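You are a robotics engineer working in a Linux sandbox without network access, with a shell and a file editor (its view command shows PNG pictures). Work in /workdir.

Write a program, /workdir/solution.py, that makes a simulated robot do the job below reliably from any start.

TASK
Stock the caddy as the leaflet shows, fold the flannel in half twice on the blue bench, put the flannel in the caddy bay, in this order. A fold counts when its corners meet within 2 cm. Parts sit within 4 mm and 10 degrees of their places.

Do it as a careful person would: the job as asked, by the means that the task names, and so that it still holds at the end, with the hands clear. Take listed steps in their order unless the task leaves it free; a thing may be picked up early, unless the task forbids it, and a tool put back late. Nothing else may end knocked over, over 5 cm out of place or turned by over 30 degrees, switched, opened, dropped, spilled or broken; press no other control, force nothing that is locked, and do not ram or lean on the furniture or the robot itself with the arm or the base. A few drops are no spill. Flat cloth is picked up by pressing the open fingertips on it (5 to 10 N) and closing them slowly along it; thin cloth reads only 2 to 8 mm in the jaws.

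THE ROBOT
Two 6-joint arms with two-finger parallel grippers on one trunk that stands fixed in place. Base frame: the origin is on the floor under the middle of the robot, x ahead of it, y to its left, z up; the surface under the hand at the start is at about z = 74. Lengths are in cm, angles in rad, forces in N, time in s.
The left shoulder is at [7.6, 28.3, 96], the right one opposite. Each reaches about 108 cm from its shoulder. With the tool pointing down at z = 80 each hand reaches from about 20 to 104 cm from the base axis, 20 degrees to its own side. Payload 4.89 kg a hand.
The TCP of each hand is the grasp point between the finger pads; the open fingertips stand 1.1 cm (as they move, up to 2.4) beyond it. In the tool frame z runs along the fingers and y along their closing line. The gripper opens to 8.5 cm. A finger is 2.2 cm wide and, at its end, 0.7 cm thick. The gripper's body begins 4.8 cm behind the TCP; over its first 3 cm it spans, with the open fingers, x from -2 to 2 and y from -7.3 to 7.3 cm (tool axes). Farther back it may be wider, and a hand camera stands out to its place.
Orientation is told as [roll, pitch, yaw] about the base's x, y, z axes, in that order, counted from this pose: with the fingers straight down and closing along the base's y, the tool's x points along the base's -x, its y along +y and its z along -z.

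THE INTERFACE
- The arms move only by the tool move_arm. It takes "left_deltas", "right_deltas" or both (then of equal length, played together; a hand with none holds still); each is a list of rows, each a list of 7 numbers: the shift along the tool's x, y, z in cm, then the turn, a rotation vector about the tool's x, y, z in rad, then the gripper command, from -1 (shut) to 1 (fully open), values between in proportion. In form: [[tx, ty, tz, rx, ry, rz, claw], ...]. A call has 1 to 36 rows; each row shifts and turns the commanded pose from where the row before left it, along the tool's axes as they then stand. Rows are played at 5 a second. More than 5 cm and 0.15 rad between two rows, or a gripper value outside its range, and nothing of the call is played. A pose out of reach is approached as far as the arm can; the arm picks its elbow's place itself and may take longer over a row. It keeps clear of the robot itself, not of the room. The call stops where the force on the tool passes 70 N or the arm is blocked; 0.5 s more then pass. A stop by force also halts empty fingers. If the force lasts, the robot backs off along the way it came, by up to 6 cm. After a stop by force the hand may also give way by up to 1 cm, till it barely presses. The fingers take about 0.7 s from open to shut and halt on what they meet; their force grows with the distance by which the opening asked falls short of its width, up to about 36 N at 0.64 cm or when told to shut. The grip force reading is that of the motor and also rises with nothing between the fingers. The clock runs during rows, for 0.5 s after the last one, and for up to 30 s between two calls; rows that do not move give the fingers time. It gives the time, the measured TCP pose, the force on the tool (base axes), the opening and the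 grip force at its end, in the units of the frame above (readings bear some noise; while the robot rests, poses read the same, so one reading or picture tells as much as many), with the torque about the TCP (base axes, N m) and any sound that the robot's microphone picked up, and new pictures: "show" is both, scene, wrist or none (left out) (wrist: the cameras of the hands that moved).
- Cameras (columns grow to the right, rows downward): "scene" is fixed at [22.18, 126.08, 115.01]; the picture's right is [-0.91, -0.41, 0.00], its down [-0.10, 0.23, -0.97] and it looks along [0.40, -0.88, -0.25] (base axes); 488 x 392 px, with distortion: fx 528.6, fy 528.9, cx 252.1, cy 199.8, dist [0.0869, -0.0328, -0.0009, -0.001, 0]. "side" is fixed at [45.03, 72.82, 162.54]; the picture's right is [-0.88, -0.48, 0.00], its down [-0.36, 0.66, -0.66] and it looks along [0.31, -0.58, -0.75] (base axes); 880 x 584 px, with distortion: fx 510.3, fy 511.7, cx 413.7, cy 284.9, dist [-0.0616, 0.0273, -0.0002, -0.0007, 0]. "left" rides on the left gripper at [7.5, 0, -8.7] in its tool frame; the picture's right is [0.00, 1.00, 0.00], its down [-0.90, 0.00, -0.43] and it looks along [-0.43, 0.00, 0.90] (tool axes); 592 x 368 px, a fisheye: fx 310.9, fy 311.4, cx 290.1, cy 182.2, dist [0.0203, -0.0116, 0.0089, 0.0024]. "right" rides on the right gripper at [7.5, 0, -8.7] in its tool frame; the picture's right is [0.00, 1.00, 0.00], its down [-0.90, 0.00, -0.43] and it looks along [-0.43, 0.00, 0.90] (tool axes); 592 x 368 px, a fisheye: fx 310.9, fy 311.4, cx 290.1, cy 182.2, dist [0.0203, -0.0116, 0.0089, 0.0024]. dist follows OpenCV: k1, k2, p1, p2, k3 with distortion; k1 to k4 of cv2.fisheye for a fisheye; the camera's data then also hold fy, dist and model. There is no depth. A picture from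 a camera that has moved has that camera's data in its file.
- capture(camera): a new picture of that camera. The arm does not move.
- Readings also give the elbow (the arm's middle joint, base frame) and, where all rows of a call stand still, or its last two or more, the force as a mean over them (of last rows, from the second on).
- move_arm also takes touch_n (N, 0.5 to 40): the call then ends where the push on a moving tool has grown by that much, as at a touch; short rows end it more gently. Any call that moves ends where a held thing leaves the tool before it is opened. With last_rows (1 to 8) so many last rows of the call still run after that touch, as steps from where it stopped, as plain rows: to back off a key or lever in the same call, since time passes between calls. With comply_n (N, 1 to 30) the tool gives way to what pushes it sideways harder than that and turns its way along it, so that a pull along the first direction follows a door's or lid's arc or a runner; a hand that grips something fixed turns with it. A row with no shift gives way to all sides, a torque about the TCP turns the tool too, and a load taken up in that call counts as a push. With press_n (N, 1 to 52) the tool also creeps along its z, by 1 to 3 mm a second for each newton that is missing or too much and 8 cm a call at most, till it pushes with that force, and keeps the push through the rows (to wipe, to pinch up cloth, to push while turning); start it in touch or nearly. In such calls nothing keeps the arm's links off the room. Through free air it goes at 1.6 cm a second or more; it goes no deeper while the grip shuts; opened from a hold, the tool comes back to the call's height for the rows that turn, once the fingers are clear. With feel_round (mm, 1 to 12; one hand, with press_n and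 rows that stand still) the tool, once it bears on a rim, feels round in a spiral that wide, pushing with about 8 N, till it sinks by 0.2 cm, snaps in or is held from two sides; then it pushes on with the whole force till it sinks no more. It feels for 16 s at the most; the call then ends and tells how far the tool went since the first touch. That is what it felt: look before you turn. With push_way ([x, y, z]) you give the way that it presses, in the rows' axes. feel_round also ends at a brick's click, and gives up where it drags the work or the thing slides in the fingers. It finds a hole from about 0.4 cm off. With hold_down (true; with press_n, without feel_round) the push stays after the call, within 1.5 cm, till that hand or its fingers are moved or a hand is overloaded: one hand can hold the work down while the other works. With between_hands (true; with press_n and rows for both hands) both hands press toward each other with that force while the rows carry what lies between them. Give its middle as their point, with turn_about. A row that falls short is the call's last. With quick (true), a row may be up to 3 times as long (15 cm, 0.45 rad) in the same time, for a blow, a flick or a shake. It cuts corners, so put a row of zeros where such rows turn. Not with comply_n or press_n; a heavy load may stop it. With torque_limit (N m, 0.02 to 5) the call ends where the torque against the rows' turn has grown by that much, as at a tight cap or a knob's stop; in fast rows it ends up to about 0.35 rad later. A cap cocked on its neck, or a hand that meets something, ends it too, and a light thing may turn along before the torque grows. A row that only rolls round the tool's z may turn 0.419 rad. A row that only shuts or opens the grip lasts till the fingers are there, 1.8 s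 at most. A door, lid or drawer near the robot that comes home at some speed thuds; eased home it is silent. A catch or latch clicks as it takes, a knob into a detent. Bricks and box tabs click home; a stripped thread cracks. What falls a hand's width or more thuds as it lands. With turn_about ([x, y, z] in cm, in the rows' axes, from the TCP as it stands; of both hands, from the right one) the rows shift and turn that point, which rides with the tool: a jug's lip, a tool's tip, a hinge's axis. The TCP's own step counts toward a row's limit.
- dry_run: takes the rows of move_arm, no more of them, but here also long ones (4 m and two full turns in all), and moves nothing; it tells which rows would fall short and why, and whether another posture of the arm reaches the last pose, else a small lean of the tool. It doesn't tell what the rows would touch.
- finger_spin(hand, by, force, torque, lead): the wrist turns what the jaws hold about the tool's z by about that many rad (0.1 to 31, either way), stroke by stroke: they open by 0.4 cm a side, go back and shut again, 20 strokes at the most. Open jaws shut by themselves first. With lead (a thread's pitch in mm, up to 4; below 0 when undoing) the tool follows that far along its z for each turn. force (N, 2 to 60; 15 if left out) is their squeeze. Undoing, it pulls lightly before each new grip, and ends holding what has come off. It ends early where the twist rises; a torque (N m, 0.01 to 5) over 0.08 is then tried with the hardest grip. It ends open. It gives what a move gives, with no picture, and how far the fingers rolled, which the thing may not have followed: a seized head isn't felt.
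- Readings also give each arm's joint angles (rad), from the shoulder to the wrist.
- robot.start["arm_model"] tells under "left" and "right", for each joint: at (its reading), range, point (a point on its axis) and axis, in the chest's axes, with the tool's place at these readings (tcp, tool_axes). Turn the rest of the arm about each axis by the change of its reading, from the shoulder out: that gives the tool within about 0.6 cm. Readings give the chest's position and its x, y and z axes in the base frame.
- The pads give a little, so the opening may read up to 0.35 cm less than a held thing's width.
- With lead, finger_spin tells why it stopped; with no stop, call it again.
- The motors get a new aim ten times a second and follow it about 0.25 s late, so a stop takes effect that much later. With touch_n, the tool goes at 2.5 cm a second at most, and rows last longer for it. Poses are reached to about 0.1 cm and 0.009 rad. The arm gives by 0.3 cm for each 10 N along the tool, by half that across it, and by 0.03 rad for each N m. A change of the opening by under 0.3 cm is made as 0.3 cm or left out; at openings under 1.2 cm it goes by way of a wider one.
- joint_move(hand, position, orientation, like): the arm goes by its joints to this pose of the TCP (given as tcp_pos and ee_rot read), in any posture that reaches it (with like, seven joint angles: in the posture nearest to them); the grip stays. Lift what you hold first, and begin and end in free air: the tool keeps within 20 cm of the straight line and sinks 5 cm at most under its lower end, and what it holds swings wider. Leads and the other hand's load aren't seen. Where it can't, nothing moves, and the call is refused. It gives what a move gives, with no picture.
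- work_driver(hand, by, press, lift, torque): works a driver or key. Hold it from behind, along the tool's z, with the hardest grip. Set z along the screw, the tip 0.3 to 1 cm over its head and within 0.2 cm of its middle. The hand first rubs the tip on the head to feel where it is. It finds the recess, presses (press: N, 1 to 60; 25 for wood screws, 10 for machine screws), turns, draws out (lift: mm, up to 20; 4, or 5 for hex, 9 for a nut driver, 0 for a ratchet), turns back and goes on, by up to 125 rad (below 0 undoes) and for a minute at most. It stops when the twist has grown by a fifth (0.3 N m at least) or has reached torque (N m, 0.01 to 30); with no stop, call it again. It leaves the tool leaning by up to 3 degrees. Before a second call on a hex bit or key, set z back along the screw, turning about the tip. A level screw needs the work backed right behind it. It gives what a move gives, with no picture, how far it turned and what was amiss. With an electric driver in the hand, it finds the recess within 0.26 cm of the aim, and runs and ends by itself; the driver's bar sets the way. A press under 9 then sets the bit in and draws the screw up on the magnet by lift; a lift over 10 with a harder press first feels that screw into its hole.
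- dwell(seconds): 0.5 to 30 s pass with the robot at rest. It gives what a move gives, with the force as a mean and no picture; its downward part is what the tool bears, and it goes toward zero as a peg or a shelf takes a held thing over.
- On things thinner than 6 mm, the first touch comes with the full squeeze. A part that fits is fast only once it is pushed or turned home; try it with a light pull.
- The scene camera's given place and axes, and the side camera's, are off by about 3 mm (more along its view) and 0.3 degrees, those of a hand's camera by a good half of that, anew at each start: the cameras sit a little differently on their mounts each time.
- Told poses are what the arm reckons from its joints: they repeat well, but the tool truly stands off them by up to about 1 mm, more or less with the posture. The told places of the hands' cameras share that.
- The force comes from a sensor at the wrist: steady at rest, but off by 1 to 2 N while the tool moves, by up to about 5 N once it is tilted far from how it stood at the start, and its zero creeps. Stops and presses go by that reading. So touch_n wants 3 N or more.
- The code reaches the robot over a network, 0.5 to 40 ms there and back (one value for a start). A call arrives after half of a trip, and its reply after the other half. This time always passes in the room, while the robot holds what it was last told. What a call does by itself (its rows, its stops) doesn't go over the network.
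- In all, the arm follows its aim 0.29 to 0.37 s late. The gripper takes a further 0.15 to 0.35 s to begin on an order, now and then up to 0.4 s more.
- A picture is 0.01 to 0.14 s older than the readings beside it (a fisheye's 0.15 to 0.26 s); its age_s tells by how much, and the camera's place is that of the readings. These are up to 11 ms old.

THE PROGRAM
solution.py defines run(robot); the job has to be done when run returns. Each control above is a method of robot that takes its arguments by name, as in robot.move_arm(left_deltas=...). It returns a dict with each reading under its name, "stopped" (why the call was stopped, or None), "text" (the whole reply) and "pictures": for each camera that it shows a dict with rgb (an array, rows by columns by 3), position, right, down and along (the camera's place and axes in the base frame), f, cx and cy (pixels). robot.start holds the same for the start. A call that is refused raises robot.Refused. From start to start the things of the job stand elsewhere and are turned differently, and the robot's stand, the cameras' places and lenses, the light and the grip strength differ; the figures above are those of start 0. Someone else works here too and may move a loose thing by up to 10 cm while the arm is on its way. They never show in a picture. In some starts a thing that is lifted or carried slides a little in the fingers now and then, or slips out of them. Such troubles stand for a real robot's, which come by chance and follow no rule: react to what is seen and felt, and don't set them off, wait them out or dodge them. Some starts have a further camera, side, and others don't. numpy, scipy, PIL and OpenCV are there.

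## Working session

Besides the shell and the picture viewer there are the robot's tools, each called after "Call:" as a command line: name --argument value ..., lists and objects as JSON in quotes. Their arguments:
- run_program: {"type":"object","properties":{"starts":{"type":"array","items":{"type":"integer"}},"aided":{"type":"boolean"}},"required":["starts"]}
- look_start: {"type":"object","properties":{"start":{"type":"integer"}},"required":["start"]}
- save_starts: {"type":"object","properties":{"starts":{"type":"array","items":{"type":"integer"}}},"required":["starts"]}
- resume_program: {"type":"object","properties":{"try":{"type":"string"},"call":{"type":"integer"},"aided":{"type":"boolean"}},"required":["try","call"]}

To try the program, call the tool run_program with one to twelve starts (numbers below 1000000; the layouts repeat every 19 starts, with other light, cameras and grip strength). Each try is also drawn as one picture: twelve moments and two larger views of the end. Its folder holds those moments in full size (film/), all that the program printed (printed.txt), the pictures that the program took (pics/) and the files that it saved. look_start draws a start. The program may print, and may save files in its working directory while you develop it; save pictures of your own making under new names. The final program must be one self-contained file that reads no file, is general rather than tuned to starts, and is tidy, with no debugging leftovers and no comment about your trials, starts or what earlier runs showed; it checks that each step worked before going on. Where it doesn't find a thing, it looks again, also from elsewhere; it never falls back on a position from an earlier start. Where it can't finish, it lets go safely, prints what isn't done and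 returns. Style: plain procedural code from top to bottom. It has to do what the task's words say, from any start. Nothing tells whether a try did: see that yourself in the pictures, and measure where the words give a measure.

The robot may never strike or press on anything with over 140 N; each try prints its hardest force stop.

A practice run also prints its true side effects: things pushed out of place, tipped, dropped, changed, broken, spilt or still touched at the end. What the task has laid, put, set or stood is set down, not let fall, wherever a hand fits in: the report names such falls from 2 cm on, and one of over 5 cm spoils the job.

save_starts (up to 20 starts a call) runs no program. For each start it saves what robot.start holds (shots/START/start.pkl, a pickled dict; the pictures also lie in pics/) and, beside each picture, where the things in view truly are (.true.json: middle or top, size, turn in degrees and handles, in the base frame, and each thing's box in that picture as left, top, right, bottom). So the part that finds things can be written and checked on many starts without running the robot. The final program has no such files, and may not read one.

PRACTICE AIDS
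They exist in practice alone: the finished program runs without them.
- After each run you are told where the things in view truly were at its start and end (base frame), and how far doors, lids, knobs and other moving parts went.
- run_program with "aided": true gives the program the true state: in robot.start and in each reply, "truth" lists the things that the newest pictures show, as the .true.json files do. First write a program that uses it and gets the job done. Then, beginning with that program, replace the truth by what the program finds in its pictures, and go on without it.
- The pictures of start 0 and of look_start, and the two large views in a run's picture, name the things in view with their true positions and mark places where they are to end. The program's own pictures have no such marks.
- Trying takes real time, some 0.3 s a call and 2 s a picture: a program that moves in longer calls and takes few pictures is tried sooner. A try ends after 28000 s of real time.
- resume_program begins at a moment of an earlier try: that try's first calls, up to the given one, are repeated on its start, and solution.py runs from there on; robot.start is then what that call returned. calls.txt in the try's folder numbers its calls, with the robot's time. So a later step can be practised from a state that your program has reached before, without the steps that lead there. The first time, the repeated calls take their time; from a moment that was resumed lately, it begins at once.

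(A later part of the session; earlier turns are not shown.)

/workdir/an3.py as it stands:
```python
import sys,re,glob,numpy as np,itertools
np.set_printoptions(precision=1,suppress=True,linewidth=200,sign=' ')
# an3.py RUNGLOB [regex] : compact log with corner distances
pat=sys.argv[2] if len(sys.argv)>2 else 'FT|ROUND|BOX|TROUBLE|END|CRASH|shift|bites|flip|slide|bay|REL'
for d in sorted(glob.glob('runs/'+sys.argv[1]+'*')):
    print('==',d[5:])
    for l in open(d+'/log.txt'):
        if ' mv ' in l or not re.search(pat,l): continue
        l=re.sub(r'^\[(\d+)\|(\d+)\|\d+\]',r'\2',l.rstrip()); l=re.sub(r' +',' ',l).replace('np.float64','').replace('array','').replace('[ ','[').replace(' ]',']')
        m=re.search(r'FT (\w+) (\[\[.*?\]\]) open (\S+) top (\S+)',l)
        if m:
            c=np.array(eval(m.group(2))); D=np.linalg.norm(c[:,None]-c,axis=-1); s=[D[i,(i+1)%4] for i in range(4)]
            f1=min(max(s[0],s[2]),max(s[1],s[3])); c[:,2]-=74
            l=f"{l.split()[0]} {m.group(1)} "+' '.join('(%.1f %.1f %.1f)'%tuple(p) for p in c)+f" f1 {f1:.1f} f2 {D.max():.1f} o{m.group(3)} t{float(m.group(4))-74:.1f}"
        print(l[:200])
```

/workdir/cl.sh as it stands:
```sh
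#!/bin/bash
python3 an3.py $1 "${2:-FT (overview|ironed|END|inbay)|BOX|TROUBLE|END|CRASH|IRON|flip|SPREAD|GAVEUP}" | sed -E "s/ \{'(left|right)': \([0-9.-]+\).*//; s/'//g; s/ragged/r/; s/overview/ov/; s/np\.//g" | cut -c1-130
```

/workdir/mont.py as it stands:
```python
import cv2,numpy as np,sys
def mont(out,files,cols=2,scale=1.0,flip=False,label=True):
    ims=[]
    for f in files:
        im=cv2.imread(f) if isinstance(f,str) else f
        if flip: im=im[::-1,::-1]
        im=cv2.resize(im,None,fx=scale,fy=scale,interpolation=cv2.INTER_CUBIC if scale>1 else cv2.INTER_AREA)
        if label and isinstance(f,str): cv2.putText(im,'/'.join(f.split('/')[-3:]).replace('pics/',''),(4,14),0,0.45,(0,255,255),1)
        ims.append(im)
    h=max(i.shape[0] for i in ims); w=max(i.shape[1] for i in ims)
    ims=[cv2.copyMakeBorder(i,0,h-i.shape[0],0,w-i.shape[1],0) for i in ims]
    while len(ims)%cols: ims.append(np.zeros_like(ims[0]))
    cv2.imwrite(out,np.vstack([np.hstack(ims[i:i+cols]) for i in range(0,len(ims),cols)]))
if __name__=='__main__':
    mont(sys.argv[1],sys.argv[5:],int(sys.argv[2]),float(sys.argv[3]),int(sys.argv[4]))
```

Call:
run_program --starts '[60,61,62,63,64,69]' --aided true

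```text
start 60: the program ran to its end; ended at 1331 s after 671 calls; force stops 0; side effects: none; picture: runs/042_start60/film.png
truly, at the start (base frame, cm): cream jar middle [83.5, 7.5, 76.3], turned 99.0 degrees; welt brush middle [75.2, 29.7, 75.9], turned -81.0 degrees; suede eraser middle [92.1, 49.5, 75.7], turned -81.0 degrees; white dauber middle [68.5, 35.9, 76.9], turned -30.0 degrees; red dauber middle [73.5, 3.4, 76.9], turned 169.0 degrees; flannel middle [94.5, 20.1, 76.0], its own corners [[104.7, 25.0, 75.9], [98.3, 17.6, 74.1], [93.8, 11.4, 78.2], [89.0, 27.5, 74.1]], 26% lying open; blue bench top [94.7, -4.7, 74.0], turned -90.0 degrees; caddy bay top [86.2, -38.2, 74.5], turned -90.0 degrees; dauber block middle [67.2, 12.3, 75.0], turned -90.0 degrees; shine caddy middle [82.4, -38.2, 75.5], turned -90.0 degrees
truly, at the end (base frame, cm): cream jar middle [71.0, -30.4, 76.8], turned 170.0 degrees; welt brush middle [72.8, -39.2, 76.4], turned 90.0 degrees; suede eraser middle [68.9, -39.2, 76.2], turned -90.0 degrees; white dauber middle [69.0, -46.7, 77.3], turned -61.0 degrees; red dauber middle [72.7, -46.7, 77.3], turned 147.0 degrees; flannel middle [85.8, -37.9, 75.3], its own corners [[77.4, -32.6, 74.6], [78.6, -30.8, 75.8], [77.7, -30.2, 74.6], [77.5, -33.5, 76.3]], 26% lying open; blue bench top [94.7, -4.7, 74.0], turned -90.0 degrees; caddy bay top [86.2, -38.2, 74.5], turned -90.0 degrees; laces middle [72.2, 71.5, 74.9], turned -85.0 degrees
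truly, parts that move: spares box inner wall turns from 90 (shut) to 0 (open) degrees: -0 at the start, -0 to -0 on the way, -0 at the end

start 61: the program ran to its end; ended at 841 s after 493 calls; force stops 0; side effects: none; picture: runs/042_start61/film.png
truly, at the start (base frame, cm): cream jar middle [60.6, 37.2, 76.3], turned -109.0 degrees; welt brush middle [63.4, 51.7, 75.9], turned 100.0 degrees; suede eraser middle [59.9, 30.1, 75.7], turned -11.0 degrees; white dauber middle [54.0, 32.8, 76.9], turned 168.0 degrees; red dauber middle [69.7, 10.2, 76.9], turned -156.0 degrees; flannel middle [80.0, 24.9, 75.9], its own corners [[85.8, 33.2, 74.2], [84.4, 22.4, 74.1], [79.9, 13.1, 77.9], [73.2, 30.7, 74.1]], 31% lying open; blue bench top [84.7, 0.3, 74.0], turned -90.0 degrees; caddy bay top [76.2, -33.2, 74.5], turned -90.0 degrees; dauber block middle [57.2, 17.3, 75.0], turned -90.0 degrees; shine caddy middle [72.4, -33.2, 75.5], turned -90.0 degrees; laces middle [62.2, 76.5, 74.9], turned -85.0 degrees; nail tin middle [72.2, 76.5, 74.8], turned -90.0 degrees
truly, at the end (base frame, cm): cream jar middle [61.0, -25.6, 76.8], turned -49.0 degrees; welt brush middle [62.8, -34.3, 76.4], turned 90.0 degrees; suede eraser middle [59.0, -34.4, 76.2], turned -90.0 degrees; white dauber middle [59.1, -41.9, 77.3], turned 139.0 degrees; red dauber middle [62.8, -41.8, 77.3], turned -170.0 degrees; flannel middle [75.5, -32.6, 74.9], its own corners [[68.3, -24.8, 74.6], [69.6, -24.5, 75.4], [68.5, -24.8, 75.5], [68.4, -24.7, 75.4]], 26% lying open; blue bench top [84.7, 0.3, 74.0], turned -90.0 degrees; caddy bay top [76.2, -33.2, 74.5], turned -90.0 degrees; dauber block middle [57.3, 17.4, 75.0], turned -90.0 degrees; shine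 caddy middle [72.4, -33.2, 75.5], turned -90.0 degrees

start 62: the program ran to its end; ended at 1217 s after 662 calls; force stops 0; side effects: none; picture: runs/042_start62/film.png
truly, at the start (base frame, cm): cream jar middle [73.0, 40.6, 76.3], turned 112.0 degrees; welt brush middle [60.1, 1.9, 75.9], turned 171.0 degrees; suede eraser middle [59.6, 38.3, 75.7], turned -129.0 degrees; white dauber middle [66.2, 10.3, 76.9], turned 159.0 degrees; red dauber middle [52.3, 36.2, 76.9], turned -95.0 degrees; flannel middle [83.3, 26.8, 76.0], its own corners [[90.0, 32.5, 78.1], [88.4, 26.2, 74.1], [89.1, 18.3, 76.2], [75.2, 30.9, 74.1]], 26% lying open; blue bench top [84.7, 0.3, 74.0], turned -90.0 degrees; caddy bay top [76.2, -33.2, 74.5], turned -90.0 degrees; shine caddy middle [72.4, -33.2, 75.5], turned -90.0 degrees; dauber block middle [57.2, 17.3, 75.0], turned -90.0 degrees
truly, at the end (base frame, cm): cream jar middle [61.0, -25.6, 76.8], turned -175.0 degrees; welt brush middle [62.8, -34.2, 76.4], turned 90.0 degrees; suede eraser middle [58.9, -34.4, 76.2], turned -90.0 degrees; white dauber middle [59.0, -41.9, 77.3], turned 155.0 degrees; red dauber middle [62.8, -41.9, 77.3], turned -124.0 degrees; flannel middle [74.8, -33.3, 74.9], its own corners [[68.0, -25.3, 75.2], [67.8, -26.3, 75.2], [68.2, -25.0, 74.6], [67.9, -25.3, 74.6]], 27% lying open; blue bench top [84.7, 0.3, 74.0], turned -90.0 degrees; caddy bay top [76.2, -33.2, 74.5], turned -90.0 degrees; dauber block middle [57.4, 17.1, 75.0], turned -90.0 degrees; shine caddy middle [72.4, -33.2, 75.5], turned -90.0 degrees

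start 63: the program ran to its end; ended at 1016 s after 537 calls; force stops 0; side effects: none; picture: runs/042_start63/film.png
truly, at the start (base frame, cm): cream jar middle [61.9, 23.5, 76.3], turned 81.0 degrees; welt brush middle [71.7, 7.5, 75.9], turned -86.0 degrees; suede eraser middle [69.4, 33.1, 75.7], turned -92.0 degrees; white dauber middle [57.4, 17.6, 76.9], turned -110.0 degrees; red dauber middle [72.5, 24.5, 76.9], turned 42.0 degrees; flannel middle [87.5, 13.2, 76.1], its own corners [[98.3, 15.6, 75.4], [91.2, 10.2, 74.1], [84.6, 0.2, 74.1], [81.8, 19.6, 74.1]], 26% lying open; blue bench top [89.7, -9.7, 74.0], turned -90.0 degrees; caddy bay top [81.2, -43.2, 74.5], turned -90.0 degrees; dauber block middle [62.2, 7.3, 75.0], turned -90.0 degrees; laces middle [67.2, 66.5, 74.9], turned -85.0 degrees
truly, at the end (base frame, cm): cream jar middle [66.0, -35.4, 76.8], turned 156.0 degrees; welt brush middle [67.8, -44.4, 76.4], turned -90.0 degrees; suede eraser middle [63.9, -44.3, 76.2], turned -90.0 degrees; white dauber middle [64.0, -51.8, 77.3], turned -126.0 degrees; red dauber middle [67.8, -51.7, 77.3], turned 25.0 degrees; flannel middle [81.0, -42.5, 75.0], its own corners [[73.2, -36.1, 76.0], [73.3, -35.4, 75.8], [73.4, -34.8, 75.0], [73.7, -37.1, 76.7]], 27% lying open; blue bench top [89.7, -9.7, 74.0], turned -90.0 degrees; caddy bay top [81.2, -43.2, 74.5], turned -90.0 degrees; laces middle [67.2, 66.5, 74.9], turned -85.0 degrees; shine caddy middle [77.4, -43.2, 75.5], turned -90.0 degrees; glue middle [67.2, 76.0, 74.9], turned -85.0 degrees

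start 64: the program ran to its end; ended at 798 s after 464 calls; force stops 0; side effects: none; picture: runs/042_start64/film.png
truly, at the start (base frame, cm): cream jar middle [71.7, 31.9, 76.3], turned -10.0 degrees; welt brush middle [84.9, 39.0, 75.9], turned 157.0 degrees; suede eraser middle [76.8, 23.5, 75.7], turned 119.0 degrees; white dauber middle [63.7, 17.5, 76.9], turned 159.0 degrees; red dauber middle [74.8, 0.1, 76.9], turned -2.0 degrees; flannel middle [87.9, 21.2, 76.1], its own corners [[97.9, 24.9, 74.1], [88.8, 18.2, 74.1], [86.0, 8.7, 76.6], [83.3, 29.4, 74.1]], 26% lying open; blue bench top [94.7, -9.7, 74.0], turned -90.0 degrees; caddy bay top [86.2, -43.2, 74.5], turned -90.0 degrees; dauber block middle [67.2, 7.3, 75.0], turned -90.0 degrees; shine caddy middle [82.4, -43.2, 75.5], turned -90.0 degrees; laces middle [72.2, 66.5, 74.9], turned -85.0 degrees
truly, at the end (base frame, cm): cream jar middle [71.0, -35.5, 76.8], turned 63.0 degrees; welt brush middle [72.9, -44.2, 76.4], turned 90.0 degrees; suede eraser middle [69.1, -44.3, 76.2], turned 90.0 degrees; white dauber middle [69.1, -51.7, 77.3], turned 144.0 degrees; red dauber middle [72.8, -51.8, 77.3], turned -17.0 degrees; flannel middle [85.5, -43.0, 75.1], its own corners [[79.5, -34.7, 75.3], [78.7, -34.9, 75.0], [78.6, -35.2, 75.1], [78.5, -36.3, 74.9]], 25% lying open; blue bench top [94.7, -9.7, 74.0], turned -90.0 degrees; caddy bay top [86.2, -43.2, 74.5], turned -90.0 degrees; laces middle [72.2, 66.5, 74.9], turned -85.0 degrees

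start 69: the program ran to its end; ended at 1012 s after 585 calls; force stops 0; side effects: none; picture: runs/042_start69/film.png
truly, at the start (base frame, cm): cream jar middle [82.1, 41.7, 76.3], turned -75.0 degrees; welt brush middle [79.6, 30.9, 75.9], turned -62.0 degrees; suede eraser middle [72.0, 43.8, 75.7], turned 2.0 degrees; white dauber middle [87.6, -0.6, 76.9], turned 46.0 degrees; red dauber middle [72.1, 35.3, 76.9], turned -24.0 degrees; flannel middle [95.7, 25.9, 76.2], its own corners [[101.2, 37.0, 74.7], [100.4, 25.5, 74.2], [103.0, 15.5, 76.3], [86.1, 30.2, 74.1]], 28% lying open; blue bench top [99.7, 0.3, 74.0], turned -90.0 degrees; caddy bay top [91.2, -33.2, 74.5], turned -90.0 degrees; shine caddy middle [87.4, -33.2, 75.5], turned -90.0 degrees; dauber block middle [72.2, 17.3, 75.0], turned -90.0 degrees
truly, at the end (base frame, cm): cream jar middle [75.8, -25.4, 76.8], turned 1.0 degrees; welt brush middle [77.6, -34.5, 76.4], turned -90.0 degrees; suede eraser middle [73.8, -34.4, 76.2], turned -90.0 degrees; white dauber middle [74.1, -41.9, 77.3], turned 18.0 degrees; red dauber middle [77.8, -41.9, 77.3], turned -55.0 degrees; flannel middle [90.6, -33.5, 75.0], its own corners [[84.0, -25.5, 75.9], [83.8, -26.3, 75.9], [84.5, -24.8, 74.9], [84.3, -25.2, 76.1]], 25% lying open; blue bench top [99.7, 0.3, 74.0], turned -90.0 degrees; caddy bay top [91.2, -33.2, 74.5], turned -90.0 degrees; dauber block middle [72.1, 17.4, 75.0], turned -90.0 degrees
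```

```bash
cd /workdir; cp -r src src_old9; ./cl.sh 042_start6[0123] "FT (overview|ironed|END|inbay)|BOX|TROUBLE|END|CRASH|IRON|flip|SPREAD|GAVEUP|PLAN" | grep -v "TROUBLE the \(jar\|brush\|eraser\|white\|red\)" | head -150
```

```text
== 042_start60
266 ov (104.7 25.0 1.9) (98.3 17.6 0.1) (93.8 11.4 4.2) (89.0 27.5 0.1) f1 16.0 f2 17.6 o0.26 t6.6
266 BOX 0 [93.76 18.17 -0.14 18.46 16.68] r 4.16 [2.43 2.75 -0.59 3.95] False
266 SPREAD None
321 ov (72.6 -8.6 0.1) (85.6 -16.3 0.7) (84.3 16.8 0.1) (87.0 17.2 1.4) f1 15.1 f2 33.5 o0.47 t3.5
321 BOX 0 [81.16 0.31 -0.01 16.77 32.46] r 3.96 [4.51 3.29 -0.1 0.03] False
321 SPREAD None
362 ov (73.4 -3.2 0.2) (89.2 -17.7 2.3) (62.7 1.7 0.1) (85.2 15.4 0.1) f1 26.3 f2 33.4 o0.54 t3.4
362 BOX 0 [81.58 -0.19 -0.74 30.23 22.72] r 5.39 [3.25 0.34 9.77 0.86] False
362 SPREAD ((21.3), False, ([4.]))
370 TROUBLE an arm was stopped while it carried the flannel
384 ov (86.4 -16.8 0.3) (65.6 -12.9 0.1) (81.4 -1.8 2.6) (96.9 -4.7 1.3) f1 19.5 f2 32.4 o0.38 t4.6
384 BOX 0 [80.13 -11.03 0.04 32.57 12.08] r 2.30 [2.44 3.38 -0.92 3.48] False
384 SPREAD None
440 ov (72.4 -9.6 0.1) (83.8 -13.7 0.2) (69.7 8.6 0.9) (87.5 17.4 0.1) f1 19.9 f2 31.3 o0.49 t2.9
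440 BOX 0 [81.76 -0.66 0.04 16.63 30.84] r 2.85 [2.14 3.89 -2.11 0.86] False
440 SPREAD None
466 ov (60.2 -8.6 0.1) (84.7 -15.2 2.4) (80.3 15.5 0.7) (72.3 21.6 0.1) f1 25.5 f2 38.9 o0.74 t2.4
466 BOX 0 [77.11 2.9 -0.36 24.14 31.51] r 2.27 [0.49 0.2 3.19 0.3] False
466 SPREAD ((24.4), True_, ([4. , 4.1]))
483 ov (62.6 -16.2 0.1) (88.8 -15.7 0.1) (92.1 15.7 0.1) (63.3 15.5 0.1) f1 28.8 f2 43.4 o0.95 t1.7
483 BOX 0 [76.59 -0.18 -0.03 28.38 32.73] r 0.47 [0.95 0.01 0.26 1.22] False
486 IRON {left: ([63.51, 15.74])} 4.2
491 ironed (62.6 -16.2 0.1) (88.8 -15.7 0.1) (91.7 16.0 0.1) (62.8 16.6 0.1) f1 28.9 f2 43.4 o0.96 t1.6
494 ov (62.6 -16.2 0.1) (88.8 -15.7 0.1) (91.7 16.0 0.1) (62.8 16.6 0.1) f1 28.9 f2 43.4 o0.96 t1.6
494 BOX 0 [76.48 -0.01 -0.03 28.21 32.98] r 0.65 [0.23 0.06 0.23 1.67] False
497 IRON {right: ([90.01, -16.34])} 4.6
502 ironed (62.6 -16.2 0.1) (88.6 -15.6 0.1) (91.7 16.0 0.1) (62.8 16.6 0.1) f1 28.9 f2 43.4 o0.96 t1.6
505 ov (62.6 -16.2 0.1) (88.6 -15.6 0.1) (91.7 16.0 0.1) (62.8 16.6 0.1) f1 28.9 f2 43.4 o0.96 t1.6
505 BOX 0 [76.48 -0.01 -0.03 28.41 32.87] r 0.50 [0.26 -0. 0.28 1.58] False
505 PLAN 1.7373344464906848 [0.28 1.58 -0. 0.26] [0.03 1. 1. -0.03]
516 ov (63.9 13.8 0.1) (66.6 -13.2 0.1) (98.2 -13.9 0.1) (96.7 15.0 0.1) f1 28.9 f2 44.1 o0.96 t1.2
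516 BOX 0 [81.12 0.04 0.04 32.99 28.52] r 0.28 [0.02 1.09 0.57 0.28] False
527 ov (58.0 14.9 -1.6) (58.8 -13.2 -1.4) (90.2 -14.6 0.1) (90.1 14.2 0.1) f1 28.8 f2 43.7 o0.96 t1.0
527 BOX 0 [73.71 0.14 -0.01 32.96 28.68] r 0.41 [0.62 0.22 0.54 0.27] True
527 flip draw 1 pitch -0.1
550 ov (89.0 13.0 2.7) (88.1 -13.5 1.4) (89.4 -14.7 0.1) (89.4 14.3 0.1) f1 2.9 f2 29.0 o0.49 t2.7
550 BOX 1 [81.17 -0.03 -0. 16.12 29.14] r 0.20 [0.02 0.01 0.42 0.46] False
553 IRON {right: ([88.58, -14.01])} 5.4
558 ironed (89.0 13.0 2.7) (88.8 -14.1 1.3) (89.4 -14.6 0.1) (89.4 14.3 0.1) f1 2.9 f2 28.9 o0.49 t2.7
561 ov (89.0 13.0 2.7) (88.8 -14.1 1.3) (89.4 -14.6 0.1) (89.4 14.3 0.1) f1 2.9 f2 28.9 o0.49 t2.7
561 BOX 1 [81.18 0.01 -0. 16.16 29.08] r 0.21 [0.06 0.06 0.46 0.29] False
572 ov (66.5 8.0 2.6) (93.7 7.1 1.3) (94.3 7.7 0.1) (65.4 8.6 0.1) f1 2.8 f2 28.9 o0.5 t2.6
572 BOX 1 [79.12 0.12 -0.03 28.93 16.22] r 0.31 [0.25 0.18 0.2 -0.28] False
583 ov (57.4 7.6 1.3) (85.9 7.6 1.4) (86.6 8.2 0.1) (58.5 7.9 -1.7) f1 3.2 f2 29.2 o0.51 t1.4
583 BOX 1 [71.43 0.05 0. 29.5 16.38] r 0.29 [0.61 0.29 0.3 -0.31] True
583 flip draw 1 pitch -0.3
606 ov (83.6 8.0 0.1) (85.1 6.9 1.4) (85.7 7.6 0.1) (82.6 8.2 1.7) f1 1.9 f2 3.5 o0.26 t2.3
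606 BOX 2 [77.78 -0.24 -0.01 14.39 16.78] r 0.20 [0.18 0.17 0.67 0.12] False
617 ov (64.2 -1.8 0.1) (63.9 0.0 1.4) (63.0 0.1 0.1) (64.7 -2.6 1.6) f1 1.8 f2 3.5 o0.27 t2.3
617 BOX 2 [74.1 -0.07 0.77 16.63 15.13] r 0.24 [0.5 0.33 0.07 0.23] False
628 ov (57.6 -1.9 0.0) (57.3 0.0 1.2) (56.6 0.0 -0.5) (58.1 -2.7 1.5) f1 1.8 f2 3.7 o0.27 t2.3
628 BOX 2 [67.5 -0.1 0.78 16.63 15.11] r 1.00 [-0.21 0.3 0.06 0.17] False
651 inbay (77.4 -32.6 0.6) (78.6 -30.8 1.8) (77.7 -30.2 0.6) (77.5 -33.5 2.3) f1 1.9 f2 3.7 o0.26 t3.4
671 END (77.4 -32.6 0.6) (78.6 -30.8 1.8) (77.7 -30.2 0.6) (77.5 -33.5 2.3) f1 1.9 f2 3.7 o0.26 t3.4
== 042_start61
288 ov (85.8 33.2 0.2) (84.4 22.4 0.1) (79.9 13.1 3.9) (73.2 30.7 0.1) f1 12.8 f2 21.3 o0.31 t5.8
288 BOX 0 [79.27 26.42 0.53 19.41 17.52] r 3.61 [1.53 1.65 4.65 2.21] False
288 SPREAD None
329 ov (68.1 6.3 0.1) (81.8 -8.4 1.0) (56.7 1.6 1.0) (75.2 23.7 0.1) f1 27.0 f2 32.8 o0.51 t3.3
329 BOX 0 [74.68 5.29 -0.67 23.15 27.95] r 5.51 [0.08 0.25 10.69 2.93] False
329 SPREAD ((21.2), True_, ([4., 4.]))
346 ov (84.9 15.6 0.3) (85.2 -12.8 1.9) (52.7 -14.5 0.8) (51.8 14.1 0.1) f1 28.6 f2 44.1 o0.98 t1.9
346 BOX 0 [69.15 0.45 0.03 33.55 29.28] r 0.24 [0.22 0.27 0.25 0.51] False
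346 PLAN 0.0777471256196575 [0.25 0.22 0.27 0.51] [1. 0.03 -0.03 1.]
357 ov (80.4 14.5 0.3) (79.6 -13.8 1.9) (47.1 -14.5 -0.7) (48.8 14.3 -2.0) f1 28.9 f2 44.2 o0.97 t1.9
357 BOX 0 [64.39 -0.09 -0.01 32.84 29.31] r 0.42 [0.86 0.02 0.4 0.62] True
357 flip draw 0 pitch -0.3
380 ov (80.3 14.5 0.1) (80.3 -14.8 0.6) (80.6 -14.8 0.7) (80.7 14.0 1.6) f1 1.6 f2 29.3 o0.49 t1.6
380 BOX 1 [72.46 -0.11 -0.01 16.79 29.62] r 0.14 [0.41 0.29 0.26 0.17] False
391 ov (84.7 -7.4 0.1) (55.4 -8.4 0.4) (55.4 -8.6 0.5) (84.2 -7.8 1.5) f1 1.5 f2 29.3 o0.51 t1.5
391 BOX 1 [70.02 0.11 0.02 29.87 16.72] r 0.21 [0.17 0.29 0.05 0.41] False
402 ov (76.9 -7.7 0.1) (47.6 -8.2 -0.5) (47.6 -8.4 -0.3) (76.4 -8.1 1.5) f1 1.5 f2 29.3 o0.52 t1.5
402 BOX 1 [62.46 0.03 0. 29.71 16.66] r 0.19 [0.13 0.19 -0.09 0.34] True
402 flip draw 0 pitch -0.3
425 ov (76.5 -7.8 0.1) (75.8 -8.2 0.9) (76.6 -8.2 0.8) (76.4 -8.4 0.7) f1 0.9 f2 1.1 o0.27 t1.4
425 BOX 2 [69.41 0.18 -0.02 14.85 16.79] r 0.12 [0.28 0.31 0.27 0.12] False
436 ov (53.5 0.3 0.1) (53.7 1.1 0.9) (53.2 0.5 0.7) (53.2 0.8 0.7) f1 0.8 f2 1.1 o0.27 t1.5
436 BOX 2 [64.44 0.09 -0.77 16.8 14.84] r 0.09 [0.26 0.26 0.13 0.31] False
447 ov (46.5 0.6 -0.4) (46.8 1.6 0.6) (46.2 0.8 0.5) (46.2 1.0 0.4) f1 1.0 f2 1.4 o0.27 t1.5
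447 BOX 2 [57.38 0.12 0.77 14.89 16.89] r 0.24 [0.03 0.37 0.25 0.15] False
470 inbay (68.3 -24.8 0.6) (69.6 -24.5 1.4) (68.5 -24.8 1.5) (68.4 -24.7 1.4) f1 1.1 f2 1.6 o0.26 t2.3
493 END (68.3 -24.8 0.6) (69.6 -24.5 1.4) (68.5 -24.8 1.5) (68.4 -24.7 1.4) f1 1.1 f2 1.6 o0.26 t2.3
== 042_start62
295 ov (90.0 32.5 4.1) (88.4 26.2 0.1) (89.1 18.3 2.2) (75.2 30.9 0.1) f1 15.4 f2 18.9 o0.26 t5.9
295 BOX 0 [82.5 24.95 0.08 18.41 15.4] r 2.38 [3.15 3.43 0.49 2.04] False
295 SPREAD None
336 ov (81.5 -9.9 1.6) (60.2 -3.5 1.1) (77.4 23.1 0.1) (62.9 11.7 0.1) f1 22.2 f2 33.3 o0.52 t3.8
336 BOX 0 [71.61 4.64 -0.03 17.33 36.06] r 4.22 [6.44 4.48 0.39 -1.13] False
336 SPREAD ((15.7), False, ([4.]))
353 ov (54.1 -7.8 1.3) (53.6 15.2 1.1) (86.5 11.8 0.1) (78.9 0.9 0.1) f1 23.0 f2 37.9 o0.68 t3.0
353 BOX 0 [68.3 5.31 -0.16 33.19 20.03] r 1.59 [1.21 0.74 0.57 0.55] False
353 SPREAD ((23.1), False, ([4.]))
361 TROUBLE the flannel slipped out of the fingers
375 ov (62.5 7.6 0.5) (69.0 -17.0 0.9) (72.8 0.2 0.1) (49.9 12.8 0.1) f1 17.6 f2 35.4 o0.43 t3.3
375 BOX 0 [62.62 -0.28 0.42 15.46 36.23] r 5.20 [-0.86 0.32 8.81 6.13] False
375 SPREAD ((24.5), False, ([4.]))
392 ov (74.2 2.9 0.4) (59.2 -15.4 1.5) (72.5 0.2 0.3) (55.9 19.9 0.1) f1 25.0 f2 35.5 o0.48 t3.0
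392 BOX 0 [60.55 2.68 -0.01 16.14 36.18] r 5.01 [0.37 0.77 8.05 6.36] False
392 SPREAD None
449 ov (68.8 17.0 0.1) (70.5 5.2 0.1) (72.1 -13.2 0.3) (66.4 -2.7 1.4) f1 12.0 f2 30.4 o0.41 t3.1
449 BOX 0 [74.92 3.98 -0.04 12.85 31.37] r 2.40 [1.16 2.66 2.04 2.45] False
449 SPREAD ((19.2), False, ([4.]))
466 ov (57.4 10.8 0.4) (77.2 11.4 2.0) (80.0 -18.3 0.1) (51.9 -14.3 1.4) f1 28.4 f2 36.8 o0.82 t2.8
466 BOX 0 [66.73 -2.65 -0.07 29.09 27.98] r 1.54 [0.43 -0.1 1.17 0.13] False
466 SPREAD ((22.7), True_, ([4., 4.]))
483 ov (57.6 18.0 0.7) (84.3 16.4 1.7) (87.1 -14.8 1.1) (59.0 -14.2 1.3) f1 28.1 f2 44.1 o0.94 t1.7
483 BOX 0 [71.87 1.75 0.02 28.37 33.23] r 0.71 [0.45 1.03 1.01 -0.57] False
486 IRON {right: ([58.73, -14.4])} 4.3
491 ironed (57.6 18.0 0.7) (84.3 16.4 1.7) (87.1 -14.8 1.1) (58.6 -14.7 1.1) f1 28.5 f2 44.1 o0.94 t1.7
494 ov (57.6 18.0 0.7) (84.3 16.4 1.7) (87.1 -14.8 1.1) (58.6 -14.7 1.1) f1 28.5 f2 44.1 o0.94 t1.7
494 BOX 0 [71.85 1.75 0.02 28.32 33.21] r 0.67 [0.42 0.5 0.99 -0.55] False
497 IRON {left: ([85.05, 16.83])} 4.2
502 ironed (57.6 18.0 0.7) (85.4 17.0 1.3) (87.1 -14.8 1.1) (58.6 -14.7 1.1) f1 28.5 f2 44.1 o0.95 t1.3
505 ov (57.6 18.0 0.7) (85.4 17.0 1.3) (87.1 -14.8 1.1) (58.6 -14.7 1.1) f1 28.5 f2 44.1 o0.95 t1.3
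505 BOX 0 [71.89 1.73 0.01 28.55 33.04] r 0.67 [0.47 0.53 0.27 -0.48] False
505 PLAN 0.054679943540563325 [-0.48 0.53 0.47 0.27] [1. 0.01 0.01 -1.]
516 ov (47.4 16.4 -0.8) (75.4 16.5 1.5) (77.0 -16.3 0.8) (47.9 -16.1 -0.2) f1 29.1 f2 44.1 o0.95 t1.5
516 BOX 0 [62.25 0.2 0.02 28.47 33.07] r 0.34 [0.4 -0.51 0.03 -0.24] True
516 flip draw 0 pitch -0.3
539 ov (76.0 16.5 0.5) (76.0 16.6 0.3) (76.5 -16.7 0.1) (76.7 -15.6 0.2) f1 1.1 f2 33.3 o0.5 t1.8
539 BOX 1 [69.49 0.22 0.02 14.51 33.58] r 0.28 [0.2 0.08 0.74 0.22] False
550 ov (55.2 11.7 0.5) (55.3 11.9 0.4) (88.6 11.6 0.2) (87.4 11.8 0.2) f1 1.2 f2 33.4 o0.49 t1.8
550 BOX 1 [71.79 4.59 -0.01 33.81 14.42] r 0.26 [0.42 0.14 0.19 -0.13] False
561 ov (47.6 7.0 -0.5) (47.7 7.3 -0.5) (80.9 7.2 0.1) (79.7 7.4 0.2) f1 1.2 f2 33.3 o0.5 t1.8
561 BOX 1 [64.13 0.11 0. 33.85 14.48] r 0.24 [0.52 0.44 0.22 -0.16] True
561 flip draw 0 pitch -0.3
584 ov (80.4 6.9 0.6) (79.4 7.2 0.6) (80.6 7.0 0.1) (80.0 7.2 0.2) f1 1.0 f2 1.3 o0.27 t2.1
584 BOX 2 [72.29 -0.07 0.01 16.86 14.82] r 0.15 [0.26 0.23 0.59 0.32] False
595 ov (53.7 0.9 0.6) (54.0 0.1 0.6) (53.5 1.2 0.1) (53.8 0.6 0.2) f1 0.9 f2 1.3 o0.27 t2.0
595 BOX 2 [64.77 -0.03 0.77 14.75 16.8] r 0.17 [0.27 0.36 0.24 0.08] False
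606 ov (46.4 0.8 0.1) (46.8 -0.1 0.1) (46.4 1.0 -0.8) (46.7 0.4 -0.6) f1 1.0 f2 1.5 o0.27 t2.0
606 BOX 2 [57.47 0.05 -0.78 16.84 14.8] r 0.73 [0.32 -0.16 0.16 0.4] False
629 inbay (68.0 -25.3 1.2) (67.8 -26.3 1.2) (68.2 -25.0 0.6) (67.9 -25.3 0.6) f1 1.0 f2 1.5 o0.27 t2.4
662 END (68.0 -25.3 1.2) (67.8 -26.3 1.2) (68.2 -25.0 0.6) (67.9 -25.3 0.6) f1 1.0 f2 1.5 o0.27 t2.4
== 042_start63
227 ov (98.3 15.6 1.4) (91.2 10.2 0.1) (84.6 0.2 0.1) (81.8 19.6 0.1) f1 17.0 f2 20.7 o0.26 t6.3
227 BOX 0 [86.83 12.86 0.59 20.02 14.96] r 3.20 [2.65 -0.68 4.21 1.79] False
227 SPREAD None
257 ov (86.1 -20.2 0.3) (66.7 1.4 1.2) (86.7 10.8 0.1) (71.9 -8.4 0.1) f1 22.1 f2 31.0 o0.41 t3.8
257 BOX 0 [79.27 -0.82 -0.03 13.51 32.53] r 4.10 [3.54 4.76 -0.05 -3.27] False
257 SPREAD ((21.4), True_, ([4., 4.]))
274 ov (57.6 -13.6 0.1) (56.3 13.9 0.2) (89.0 10.8 0.1) (75.3 -14.3 0.8) f1 28.6 f2 39.8 o0.72 t3.2
274 BOX 0 [71.92 1.9 -0.13 29.35 24.9] r 2.84 [0.75 -0.62 0.71 4.03] False
274 SPREAD ((18.4), False, ([4.]))
282 TROUBLE an arm was stopped while it carried the flannel
294 ov (91.9 7.4 0.1) (95.7 1.0 4.3) (92.8 11.9 3.4) (92.7 14.7 1.4) f1 8.5 f2 14.3 o0.18 t5.9
294 BOX 0 [94.83 6.16 -0.6 14.9 11.44] r 0.71 [0.59 0.56 1.46 2.54] False
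294 SPREAD None
334 ov (75.7 -19.3 0.6) (73.6 -5.2 0.2) (83.5 22.1 0.9) (63.6 12.1 0.1) f1 22.3 f2 42.1 o0.6 t2.6
```

```bash
cd /workdir && ./cl.sh 042_start6[349] "FT (overview|ironed|END)|BOX|TROUBLE|CRASH|IRON|flip|SPREAD|GAVEUP|PLAN" | grep -v "TROUBLE the \(jar\|brush\|eraser\|white\|red\)" | tail -n +14
```

```text
294 SPREAD None
334 ov (75.7 -19.3 0.6) (73.6 -5.2 0.2) (83.5 22.1 0.9) (63.6 12.1 0.1) f1 22.3 f2 42.1 o0.6 t2.6
334 BOX 0 [79.85 0.31 0.37 22.01 33.25] r 5.17 [0.22 0.28 -2.14 8.19] False
334 SPREAD ((25.5), True_, ([4., 4.]))
351 ov (56.1 -16.0 0.7) (80.6 -16.0 0.1) (86.5 15.6 0.1) (58.9 15.6 0.1) f1 27.6 f2 43.9 o0.92 t2.4
351 BOX 0 [71.46 -0.3 -0.04 28.38 32.9] r 1.40 [0.94 0.04 0.25 1.34] False
354 IRON {left: ([58.41, 15.94])} 4.2
359 ironed (56.1 -16.0 0.7) (80.6 -16.0 0.1) (86.5 15.6 0.1) (58.8 15.0 0.1) f1 27.7 f2 43.9 o0.92 t2.4
362 ov (56.1 -16.0 0.7) (80.6 -16.0 0.1) (86.5 15.6 0.1) (58.8 15.0 0.1) f1 27.7 f2 43.9 o0.92 t2.4
362 BOX 0 [71.52 -0.31 -0.03 28.53 32.82] r 1.38 [0.77 0.09 0.26 1.29] False
365 IRON {right: ([82.89, -16.42])} 4.9
370 ironed (60.0 -20.2 0.8) (84.1 -18.9 0.1) (90.0 10.8 0.1) (61.1 12.5 0.1) f1 28.9 f2 43.1 o0.93 t1.7
373 ov (60.0 -20.2 0.8) (84.1 -18.9 0.1) (90.0 10.8 0.1) (61.1 12.5 0.1) f1 28.9 f2 43.1 o0.93 t1.7
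373 BOX 0 [74.7 -4.18 -0.05 28.79 32.24] r 0.59 [0.27 0.15 0.28 1.1] False
373 PLAN 0.7843317712520598 [0.28 1.1 0.15 0.27] [0.05 1. 1. -0.05]
384 ov (58.6 13.0 0.8) (60.8 -15.0 0.1) (92.1 -14.9 0.1) (91.4 13.6 0.1) f1 28.5 f2 43.6 o0.97 t1.2
384 BOX 0 [75.78 -0.66 0.03 33.09 28.63] r 0.41 [0.12 1.13 0.55 0.43] False
395 ov (52.4 14.3 -0.7) (53.3 -13.7 -0.4) (85.2 -14.7 0.1) (85.3 14.2 0.1) f1 28.9 f2 43.8 o0.96 t1.0
395 BOX 0 [69.28 -0.01 -0.01 33.07 28.55] r 0.26 [-0.1 0.83 0.37 0.33] True
395 flip draw 0 pitch -0.2
418 ov (85.5 14.2 1.8) (85.1 -13.5 1.4) (85.2 -14.6 0.3) (85.2 14.3 0.1) f1 1.7 f2 28.9 o0.49 t1.9
418 BOX 1 [77.45 0.01 -0. 16.82 29.07] r 0.21 [0.19 0.25 0.09 0.68] False
421 IRON {right: ([85.36, -13.86])} 4.4
426 ironed (85.5 14.2 1.8) (85.6 -14.0 1.0) (85.2 -14.5 0.1) (85.2 14.3 0.1) f1 1.7 f2 28.8 o0.49 t1.9
429 ov (85.5 14.2 1.8) (85.6 -14.0 1.0) (85.2 -14.5 0.1) (85.2 14.3 0.1) f1 1.7 f2 28.8 o0.49 t1.9
429 BOX 1 [77.43 0.03 -0.01 16.84 29.1] r 0.23 [0.22 0.22 0.15 0.36] False
440 ov (60.5 8.4 1.6) (89.0 7.6 1.0) (89.5 7.3 0.2) (60.4 8.2 0.1) f1 1.5 f2 29.1 o0.5 t1.8
440 BOX 1 [74.77 -0.17 -0.03 29.72 16.31] r 0.17 [0.29 0.18 0.56 0.33] False
451 ov (52.4 8.2 0.1) (81.3 8.1 1.0) (81.9 7.8 0.2) (53.9 7.6 -1.5) f1 2.3 f2 29.5 o0.51 t1.2
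451 BOX 1 [67.37 -0.15 -0. 29.62 16.37] r 0.17 [0.09 0.4 0.54 0.24] True
451 flip draw 0 pitch -0.3
474 ov (80.8 8.1 1.1) (81.2 7.8 1.1) (81.6 7.7 0.1) (79.9 7.6 2.0) f1 1.4 f2 2.6 o0.27 t2.1
474 BOX 2 [74.25 -0.22 -0. 14.76 16.57] r 0.11 [0.23 0.23 0.44 0.17] False
485 ov (58.6 -1.0 1.1) (58.5 -0.5 1.1) (58.3 -0.1 0.1) (59.5 -1.3 2.0) f1 1.3 f2 2.5 o0.27 t2.1
485 BOX 2 [69.36 0.07 0.76 16.63 14.75] r 0.09 [0.38 0.22 0.26 0.09] False
496 ov (51.6 -1.4 0.7) (51.4 -0.9 0.5) (51.4 -0.6 -0.7) (52.5 -1.7 1.8) f1 1.5 f2 2.9 o0.27 t2.1
496 BOX 2 [62.32 -0.12 -0.78 14.83 16.69] r 0.21 [0.21 0.5 0.15 0.23] False
537 END (73.2 -36.1 2.0) (73.3 -35.4 1.8) (73.4 -34.8 1.0) (73.7 -37.1 2.7) f1 1.3 f2 2.9 o0.27 t2.8
== 042_start64
246 ov (97.9 24.9 0.1) (88.8 18.2 0.1) (83.6 8.4 2.5) (79.0 24.1 0.1) f1 16.5 f2 22.0 o0.31 t6.3
246 BOX 0 [85.18 21.58 0.54 20.4 17.15] r 3.37 [1.35 1.32 4.9 1.71] False
246 SPREAD None
290 ov (88.9 -16.2 1.6) (81.0 -22.0 0.6) (62.7 6.0 0.1) (86.9 15.2 1.8) f1 25.9 f2 37.7 o0.67 t3.6
290 BOX 0 [82.43 -1.71 0.57 25.51 32.41] r 5.82 [0.34 0.25 2. 10.67] False
290 SPREAD ((25.8), True_, ([4., 4.]))
307 ov (90.7 -16.7 0.5) (61.1 -15.9 0.2) (61.6 16.3 0.5) (87.9 15.4 1.9) f1 29.6 f2 44.0 o0.98 t1.9
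307 BOX 0 [76.41 -0.02 -0.01 28.92 32.86] r 0.47 [-0.39 -0.33 1.51 0.04] False
310 IRON {left: ([90.45, 15.74])} 5.2
315 ironed (90.7 -16.7 0.5) (61.1 -15.9 0.2) (61.6 16.3 0.5) (89.8 16.3 1.9) f1 29.6 f2 44.0 o0.98 t1.9
318 ov (90.7 -16.7 0.5) (61.1 -15.9 0.2) (61.6 16.3 0.5) (89.8 16.3 1.9) f1 29.6 f2 44.0 o0.98 t1.9
318 BOX 0 [76.44 -0.03 -0.01 28.94 32.86] r 0.36 [-0.32 0.27 0.41 0.25] False
318 PLAN 0.012402104836495072 [0.25 0.27 -0.32 0.41] [1. -0.01 -0.01 -1.]
329 ov (86.3 -16.5 0.5) (57.9 -16.3 -2.2) (58.5 16.4 -2.5) (85.0 16.4 1.9) f1 28.5 f2 43.2 o0.95 t1.9
329 BOX 0 [72.45 -0.06 0.01 27.71 32.96] r 0.36 [0.31 0.68 0.37 0.31] True
329 flip draw 0 pitch -0.2
352 ov (86.0 -16.5 0.1) (87.5 -15.3 0.1) (85.3 16.7 2.4) (85.3 17.0 1.1) f1 1.9 f2 33.5 o0.49 t2.4
352 BOX 1 [79.8 0.05 0.02 14.26 33.23] r 0.40 [-0.09 0.12 0.27 0.49] False
363 ov (97.9 6.2 0.1) (96.8 7.7 0.1) (64.9 6.0 2.3) (64.7 6.0 1.0) f1 1.9 f2 33.2 o0.49 t2.3
363 BOX 1 [81.36 -0.22 0.01 33.36 13.87] r 0.61 [0.23 0.17 0.56 -0.52] False
374 ov (90.7 6.3 0.1) (89.8 7.8 0.1) (57.3 6.3 1.9) (57.2 6.1 0.6) f1 1.7 f2 33.5 o0.49 t2.0
374 BOX 1 [73.98 0.01 0.01 33.7 13.86] r 0.62 [-0.3 -0.68 0.6 -0.45] True
374 flip draw 1 pitch -0.1
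397 ov (89.5 5.6 0.1) (89.0 6.8 0.1) (89.0 6.7 0.4) (88.2 6.3 0.6) f1 1.3 f2 1.6 o0.26 t2.0
397 BOX 2 [81.19 -0.77 0.01 16.53 14.2] r 0.12 [0.18 0.17 0.48 0.02] False
408 ov (63.9 2.2 0.1) (63.4 1.0 0.1) (63.5 1.0 0.7) (64.1 0.1 0.5) f1 1.3 f2 2.1 o0.26 t2.0
408 BOX 2 [74.5 -0.15 0.73 14.34 16.74] r 0.20 [0.44 0.5 0.42 0.17] False
419 ov (56.9 1.9 0.0) (56.5 0.7 -0.4) (56.6 0.6 0.2) (57.3 -0.2 0.0) f1 1.3 f2 2.1 o0.27 t2.0
419 BOX 2 [67.54 0.05 -0.77 16.83 14.34] r 0.43 [0.4 0.1 0.17 0.59] False
464 END (79.5 -34.7 1.3) (78.7 -34.9 1.0) (78.6 -35.2 1.1) (78.5 -36.3 0.9) f1 1.1 f2 1.9 o0.25 t2.9
== 042_start69
297 ov (101.2 37.0 0.7) (100.4 25.5 0.2) (103.0 15.5 2.3) (86.1 30.2 0.1) f1 16.6 f2 22.5 o0.28 t6.5
297 BOX 0 [97.39 22.68 0.42 18.82 17.] r 4.92 [-0.4 3.36 -1.67 4.42] False
297 SPREAD None
324 ov (79.7 -8.6 0.1) (91.0 -15.3 0.8) (72.7 11.0 0.1) (96.5 14.6 1.2) f1 24.1 f2 32.0 o0.5 t4.0
324 BOX 0 [90.37 3.46 0.51 23.32 30.28] r 6.57 [0.2 0.42 1.88 11.44] False
324 SPREAD ((17.2), False, ([4.]))
341 ov (93.5 12.4 2.1) (100.2 -14.5 0.7) (66.6 -14.7 0.2) (70.1 11.2 0.1) f1 27.8 f2 39.6 o0.81 t2.6
341 BOX 0 [83.24 -3.22 0.01 33.31 23.11] r 1.33 [0.98 0.06 2.96 -0.06] False
341 SPREAD ((25.1), True_, ([4., 4.]))
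359 ov (96.3 -14.8 0.9) (66.7 -15.9 0.4) (66.0 16.9 0.1) (88.3 13.6 0.1) f1 29.6 f2 43.9 o0.93 t1.9
359 BOX 0 [80.93 1.01 0.03 29.32 32.93] r 1.19 [-0.43 0.21 3.32 -0.12] False
359 SPREAD ((21.9), True_, ([4., 4.]))
377 ov (65.8 -14.0 0.2) (67.0 14.5 0.1) (100.7 13.0 0.1) (98.9 -15.4 0.1) f1 28.5 f2 44.1 o0.98 t1.2
377 BOX 0 [83.33 -0.71 -0.05 33.26 28.97] r 0.31 [0.27 0.02 0.26 0.94] False
380 IRON {right: ([98.82, -15.52])} 4.2
385 ironed (72.2 -20.1 0.2) (71.6 9.1 0.1) (104.3 4.4 0.2) (99.5 -17.6 11.8) f1 29.2 f2 40.4 o0.84 t13.8
388 ov (72.1 -20.1 0.2) (71.7 9.1 0.1) (104.4 4.4 0.3) (102.1 -19.1 0.1) f1 29.2 f2 41.5 o0.87 t3.8
388 BOX 0 [86.87 -5.53 0.02 29.87 29.05] r 1.44 [0.12 0.19 1.81 0.53] False
388 SPREAD ((20.8), True_, ([4., 4.]))
405 ov (66.8 -13.3 0.1) (66.4 15.2 0.9) (100.0 13.9 0.2) (97.5 -14.5 0.1) f1 28.5 f2 43.0 o0.92 t3.1
405 BOX 0 [82.78 0.87 -0.03 33.39 27.51] r 1.27 [0.18 0.23 0.33 0.82] False
408 IRON {right: ([98.5 , -13.32])} 4.2
413 ironed (66.8 -13.3 0.1) (66.4 15.2 0.9) (100.0 13.9 0.2) (97.1 -14.5 0.1) f1 28.5 f2 42.9 o0.91 t3.1
416 ov (66.8 -13.3 0.1) (66.4 15.2 0.9) (100.0 13.9 0.2) (97.1 -14.5 0.1) f1 28.5 f2 42.9 o0.91 t3.1
416 BOX 0 [82.73 0.91 -0.03 33.39 27.38] r 1.20 [0.17 0.21 0.25 0.88] False
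416 PLAN 0.509599780190369 [0.25 0.88 0.21 0.17] [0.03 1. 1. -0.03]
427 ov (68.0 17.0 0.1) (96.9 17.1 0.9) (97.2 -15.9 0.3) (68.7 -16.3 0.1) f1 28.9 f2 44.0 o0.97 t1.3
427 BOX 0 [82.61 0.23 0.01 29.31 32.86] r 0.25 [0.15 0.45 0.21 0.33] False
438 ov (62.6 16.9 -1.4) (91.2 17.2 0.9) (91.3 -16.4 0.2) (63.2 -16.2 -1.5) f1 28.7 f2 44.0 o0.98 t1.0
438 BOX 0 [77.03 0.04 -0. 29.1 33.14] r 0.37 [0.42 0.52 0.17 0.35] True
438 flip draw 0 pitch 0.0
461 ov (91.6 17.0 0.7) (91.4 17.2 0.5) (91.3 -16.4 0.1) (91.4 -15.9 1.7) f1 1.7 f2 33.6 o0.51 t2.0
461 BOX 1 [84.42 0.07 -0. 14.59 33.35] r 0.22 [0.49 0.37 0.12 0.21] False
464 IRON {right: ([90.92, -16.06])} 4.2
469 ironed (91.6 17.0 0.7) (91.4 17.2 0.5) (91.3 -16.4 0.1) (91.5 -16.1 1.3) f1 1.3 f2 33.6 o0.51 t2.0
472 ov (91.6 17.0 0.7) (91.4 17.2 0.5) (91.3 -16.4 0.1) (91.5 -16.1 1.3) f1 1.3 f2 33.6 o0.51 t2.0
472 BOX 1 [84.4 0.08 -0. 14.69 33.37] r 0.24 [0.6 0.38 0.16 0.18] False
483 ov (69.3 7.3 0.7) (69.1 7.0 0.6) (102.6 6.8 0.1) (102.3 6.9 1.3) f1 1.2 f2 33.5 o0.51 t1.9
483 BOX 1 [85.94 -0.2 -0.01 33.61 14.45] r 0.21 [0.16 0.57 0.29 -0.07] False
494 ov (62.8 7.4 -0.9) (63.1 7.1 -1.6) (95.7 7.0 0.1) (95.4 7.2 1.4) f1 1.3 f2 32.9 o0.51 t1.5
494 BOX 1 [79.06 -0.03 0. 33.53 14.47] r 0.32 [0.3 -0.12 0.35 -0.06] True
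494 flip draw 1 pitch 0.1
517 ov (94.1 7.4 1.2) (93.7 7.1 1.3) (94.6 7.0 0.1) (94.3 7.2 1.2) f1 1.2 f2 1.5 o0.27 t1.8
517 BOX 2 [86.15 -0.17 0. 16.79 14.53] r 0.11 [0.18 0.23 0.2 0.28] False
528 ov (68.6 3.2 1.1) (68.9 2.4 1.3) (68.7 3.8 0.1) (68.6 3.5 1.2) f1 1.1 f2 1.9 o0.27 t1.9
528 BOX 2 [78.98 0.47 0.6 14.79 16.63] r 0.14 [0.5 0.34 0.38 0.16] False
539 ov (61.5 0.7 0.8) (61.9 -0.1 0.9) (61.5 1.3 -0.4) (61.4 1.0 0.8) f1 1.2 f2 2.0 o0.27 t1.9
539 BOX 2 [72.14 0.06 -0.77 16.84 14.84] r 0.62 [0.38 0.12 0.17 0.33] False
585 END (84.0 -25.5 1.9) (83.8 -26.3 1.9) (84.5 -24.8 0.9) (84.3 -25.2 2.1) f1 1.3 f2 1.9 o0.25 t2.9
```

```bash
cd /workdir && cat sv.py ov.py | head -60; ls runs/042_start60/v0[56]*.pkl | xargs -n1 basename | tr '\n' ' '
```

```text
import sys,pickle,cv2,numpy as np,glob
from mont import mont
# sv.py cols scale RUN:n,n RUN:n ...   shows pictures by call number
ims=[]
for a in sys.argv[3:]:
    d,ns=a.split(':')
    for n in ns.split(','):
        p=pickle.load(open(f'runs/{d}/v{int(n):04d}.pkl','rb'))[0]
        i=cv2.convertScaleAbs(np.ascontiguousarray(np.asarray(p['rgb'])[:,:,::-1]),alpha=1.3); cv2.putText(i,d[-7:]+':'+n,(4,18),0,0.65,(0,255,255),2); ims.append(i)
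mont('v/a.png',ims,int(sys.argv[1]),float(sys.argv[2]))
from t6 import *
import re
# ov.py cols size RUN[:regex] : top views at the overviews of these runs
ims=[]
for a in sys.argv[3:]:
    d,*sel=a.split(':'); L=open(f'runs/{d}/log.txt').read().splitlines()
    for i,l in enumerate(L):
        m=re.match(r'\[\d+\|(\d+)\|\d+\] (ROUND \d+)',l)
        if m and (not sel or re.search(sel[0],m.group(1)+' '+m.group(2))):
            n=int(m.group(1)); vs=[vpkl(f'runs/{d}/v{x:04d}.pkl') for x in (n-1,n)]
            im,P,pts,real=draw(vs,int(sys.argv[2]),22)
            if 'ROUND' in l:
                for k in L[i+1:i+40]:
                    if 'ROUND' in k or 'FT hang' in k: break
                    q=re.search(r'PINCH (\w+) \[\s*(\S+)\s+(\S+)\s*\].* w (\S+)',k)
                    if q: p=P([float(q.group(2)),float(q.group(3))]); cv2.circle(im,p,4,(255,0,255),-1); cv2.putText(im,q.group(4),(p[0]+4,p[1]+4),0,0.4,(255,255,255),1)
            cv2.putText(im,f"{d[-2:]}:{n} {m.group(2).replace('ROUND ','R')}",(2,12),0,0.45,(0,255,255),1); ims.append(im)
mont('v/a.png',ims,int(sys.argv[1]),1.0)
v0504.pkl v0505.pkl v0515.pkl v0516.pkl v0526.pkl v0527.pkl v0531.pkl v0532.pkl v0536.pkl v0537.pkl v0539.pkl v0540.pkl v0549.pkl v0550.pkl v0560.pkl v0561.pkl v0571.pkl v0572.pkl v0582.pkl v0583.pkl v0587.pkl v0588.pkl v0592.pkl v0593.pkl v0595.pkl v0596.pkl v0605.pkl v0606.pkl v0616.pkl v0617.pkl v0627.pkl v0628.pkl v0631.pkl v0635.pkl v0642.pkl v0651.pkl v0654.pkl v0656.pkl v0662.pkl v0669.pkl 
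```

```bash
cd /workdir && python3 sv.py 3 0.8 042_start60:504,526,531,539,549,587,595,605,627,631,642,651
```

```text
(no output)
```

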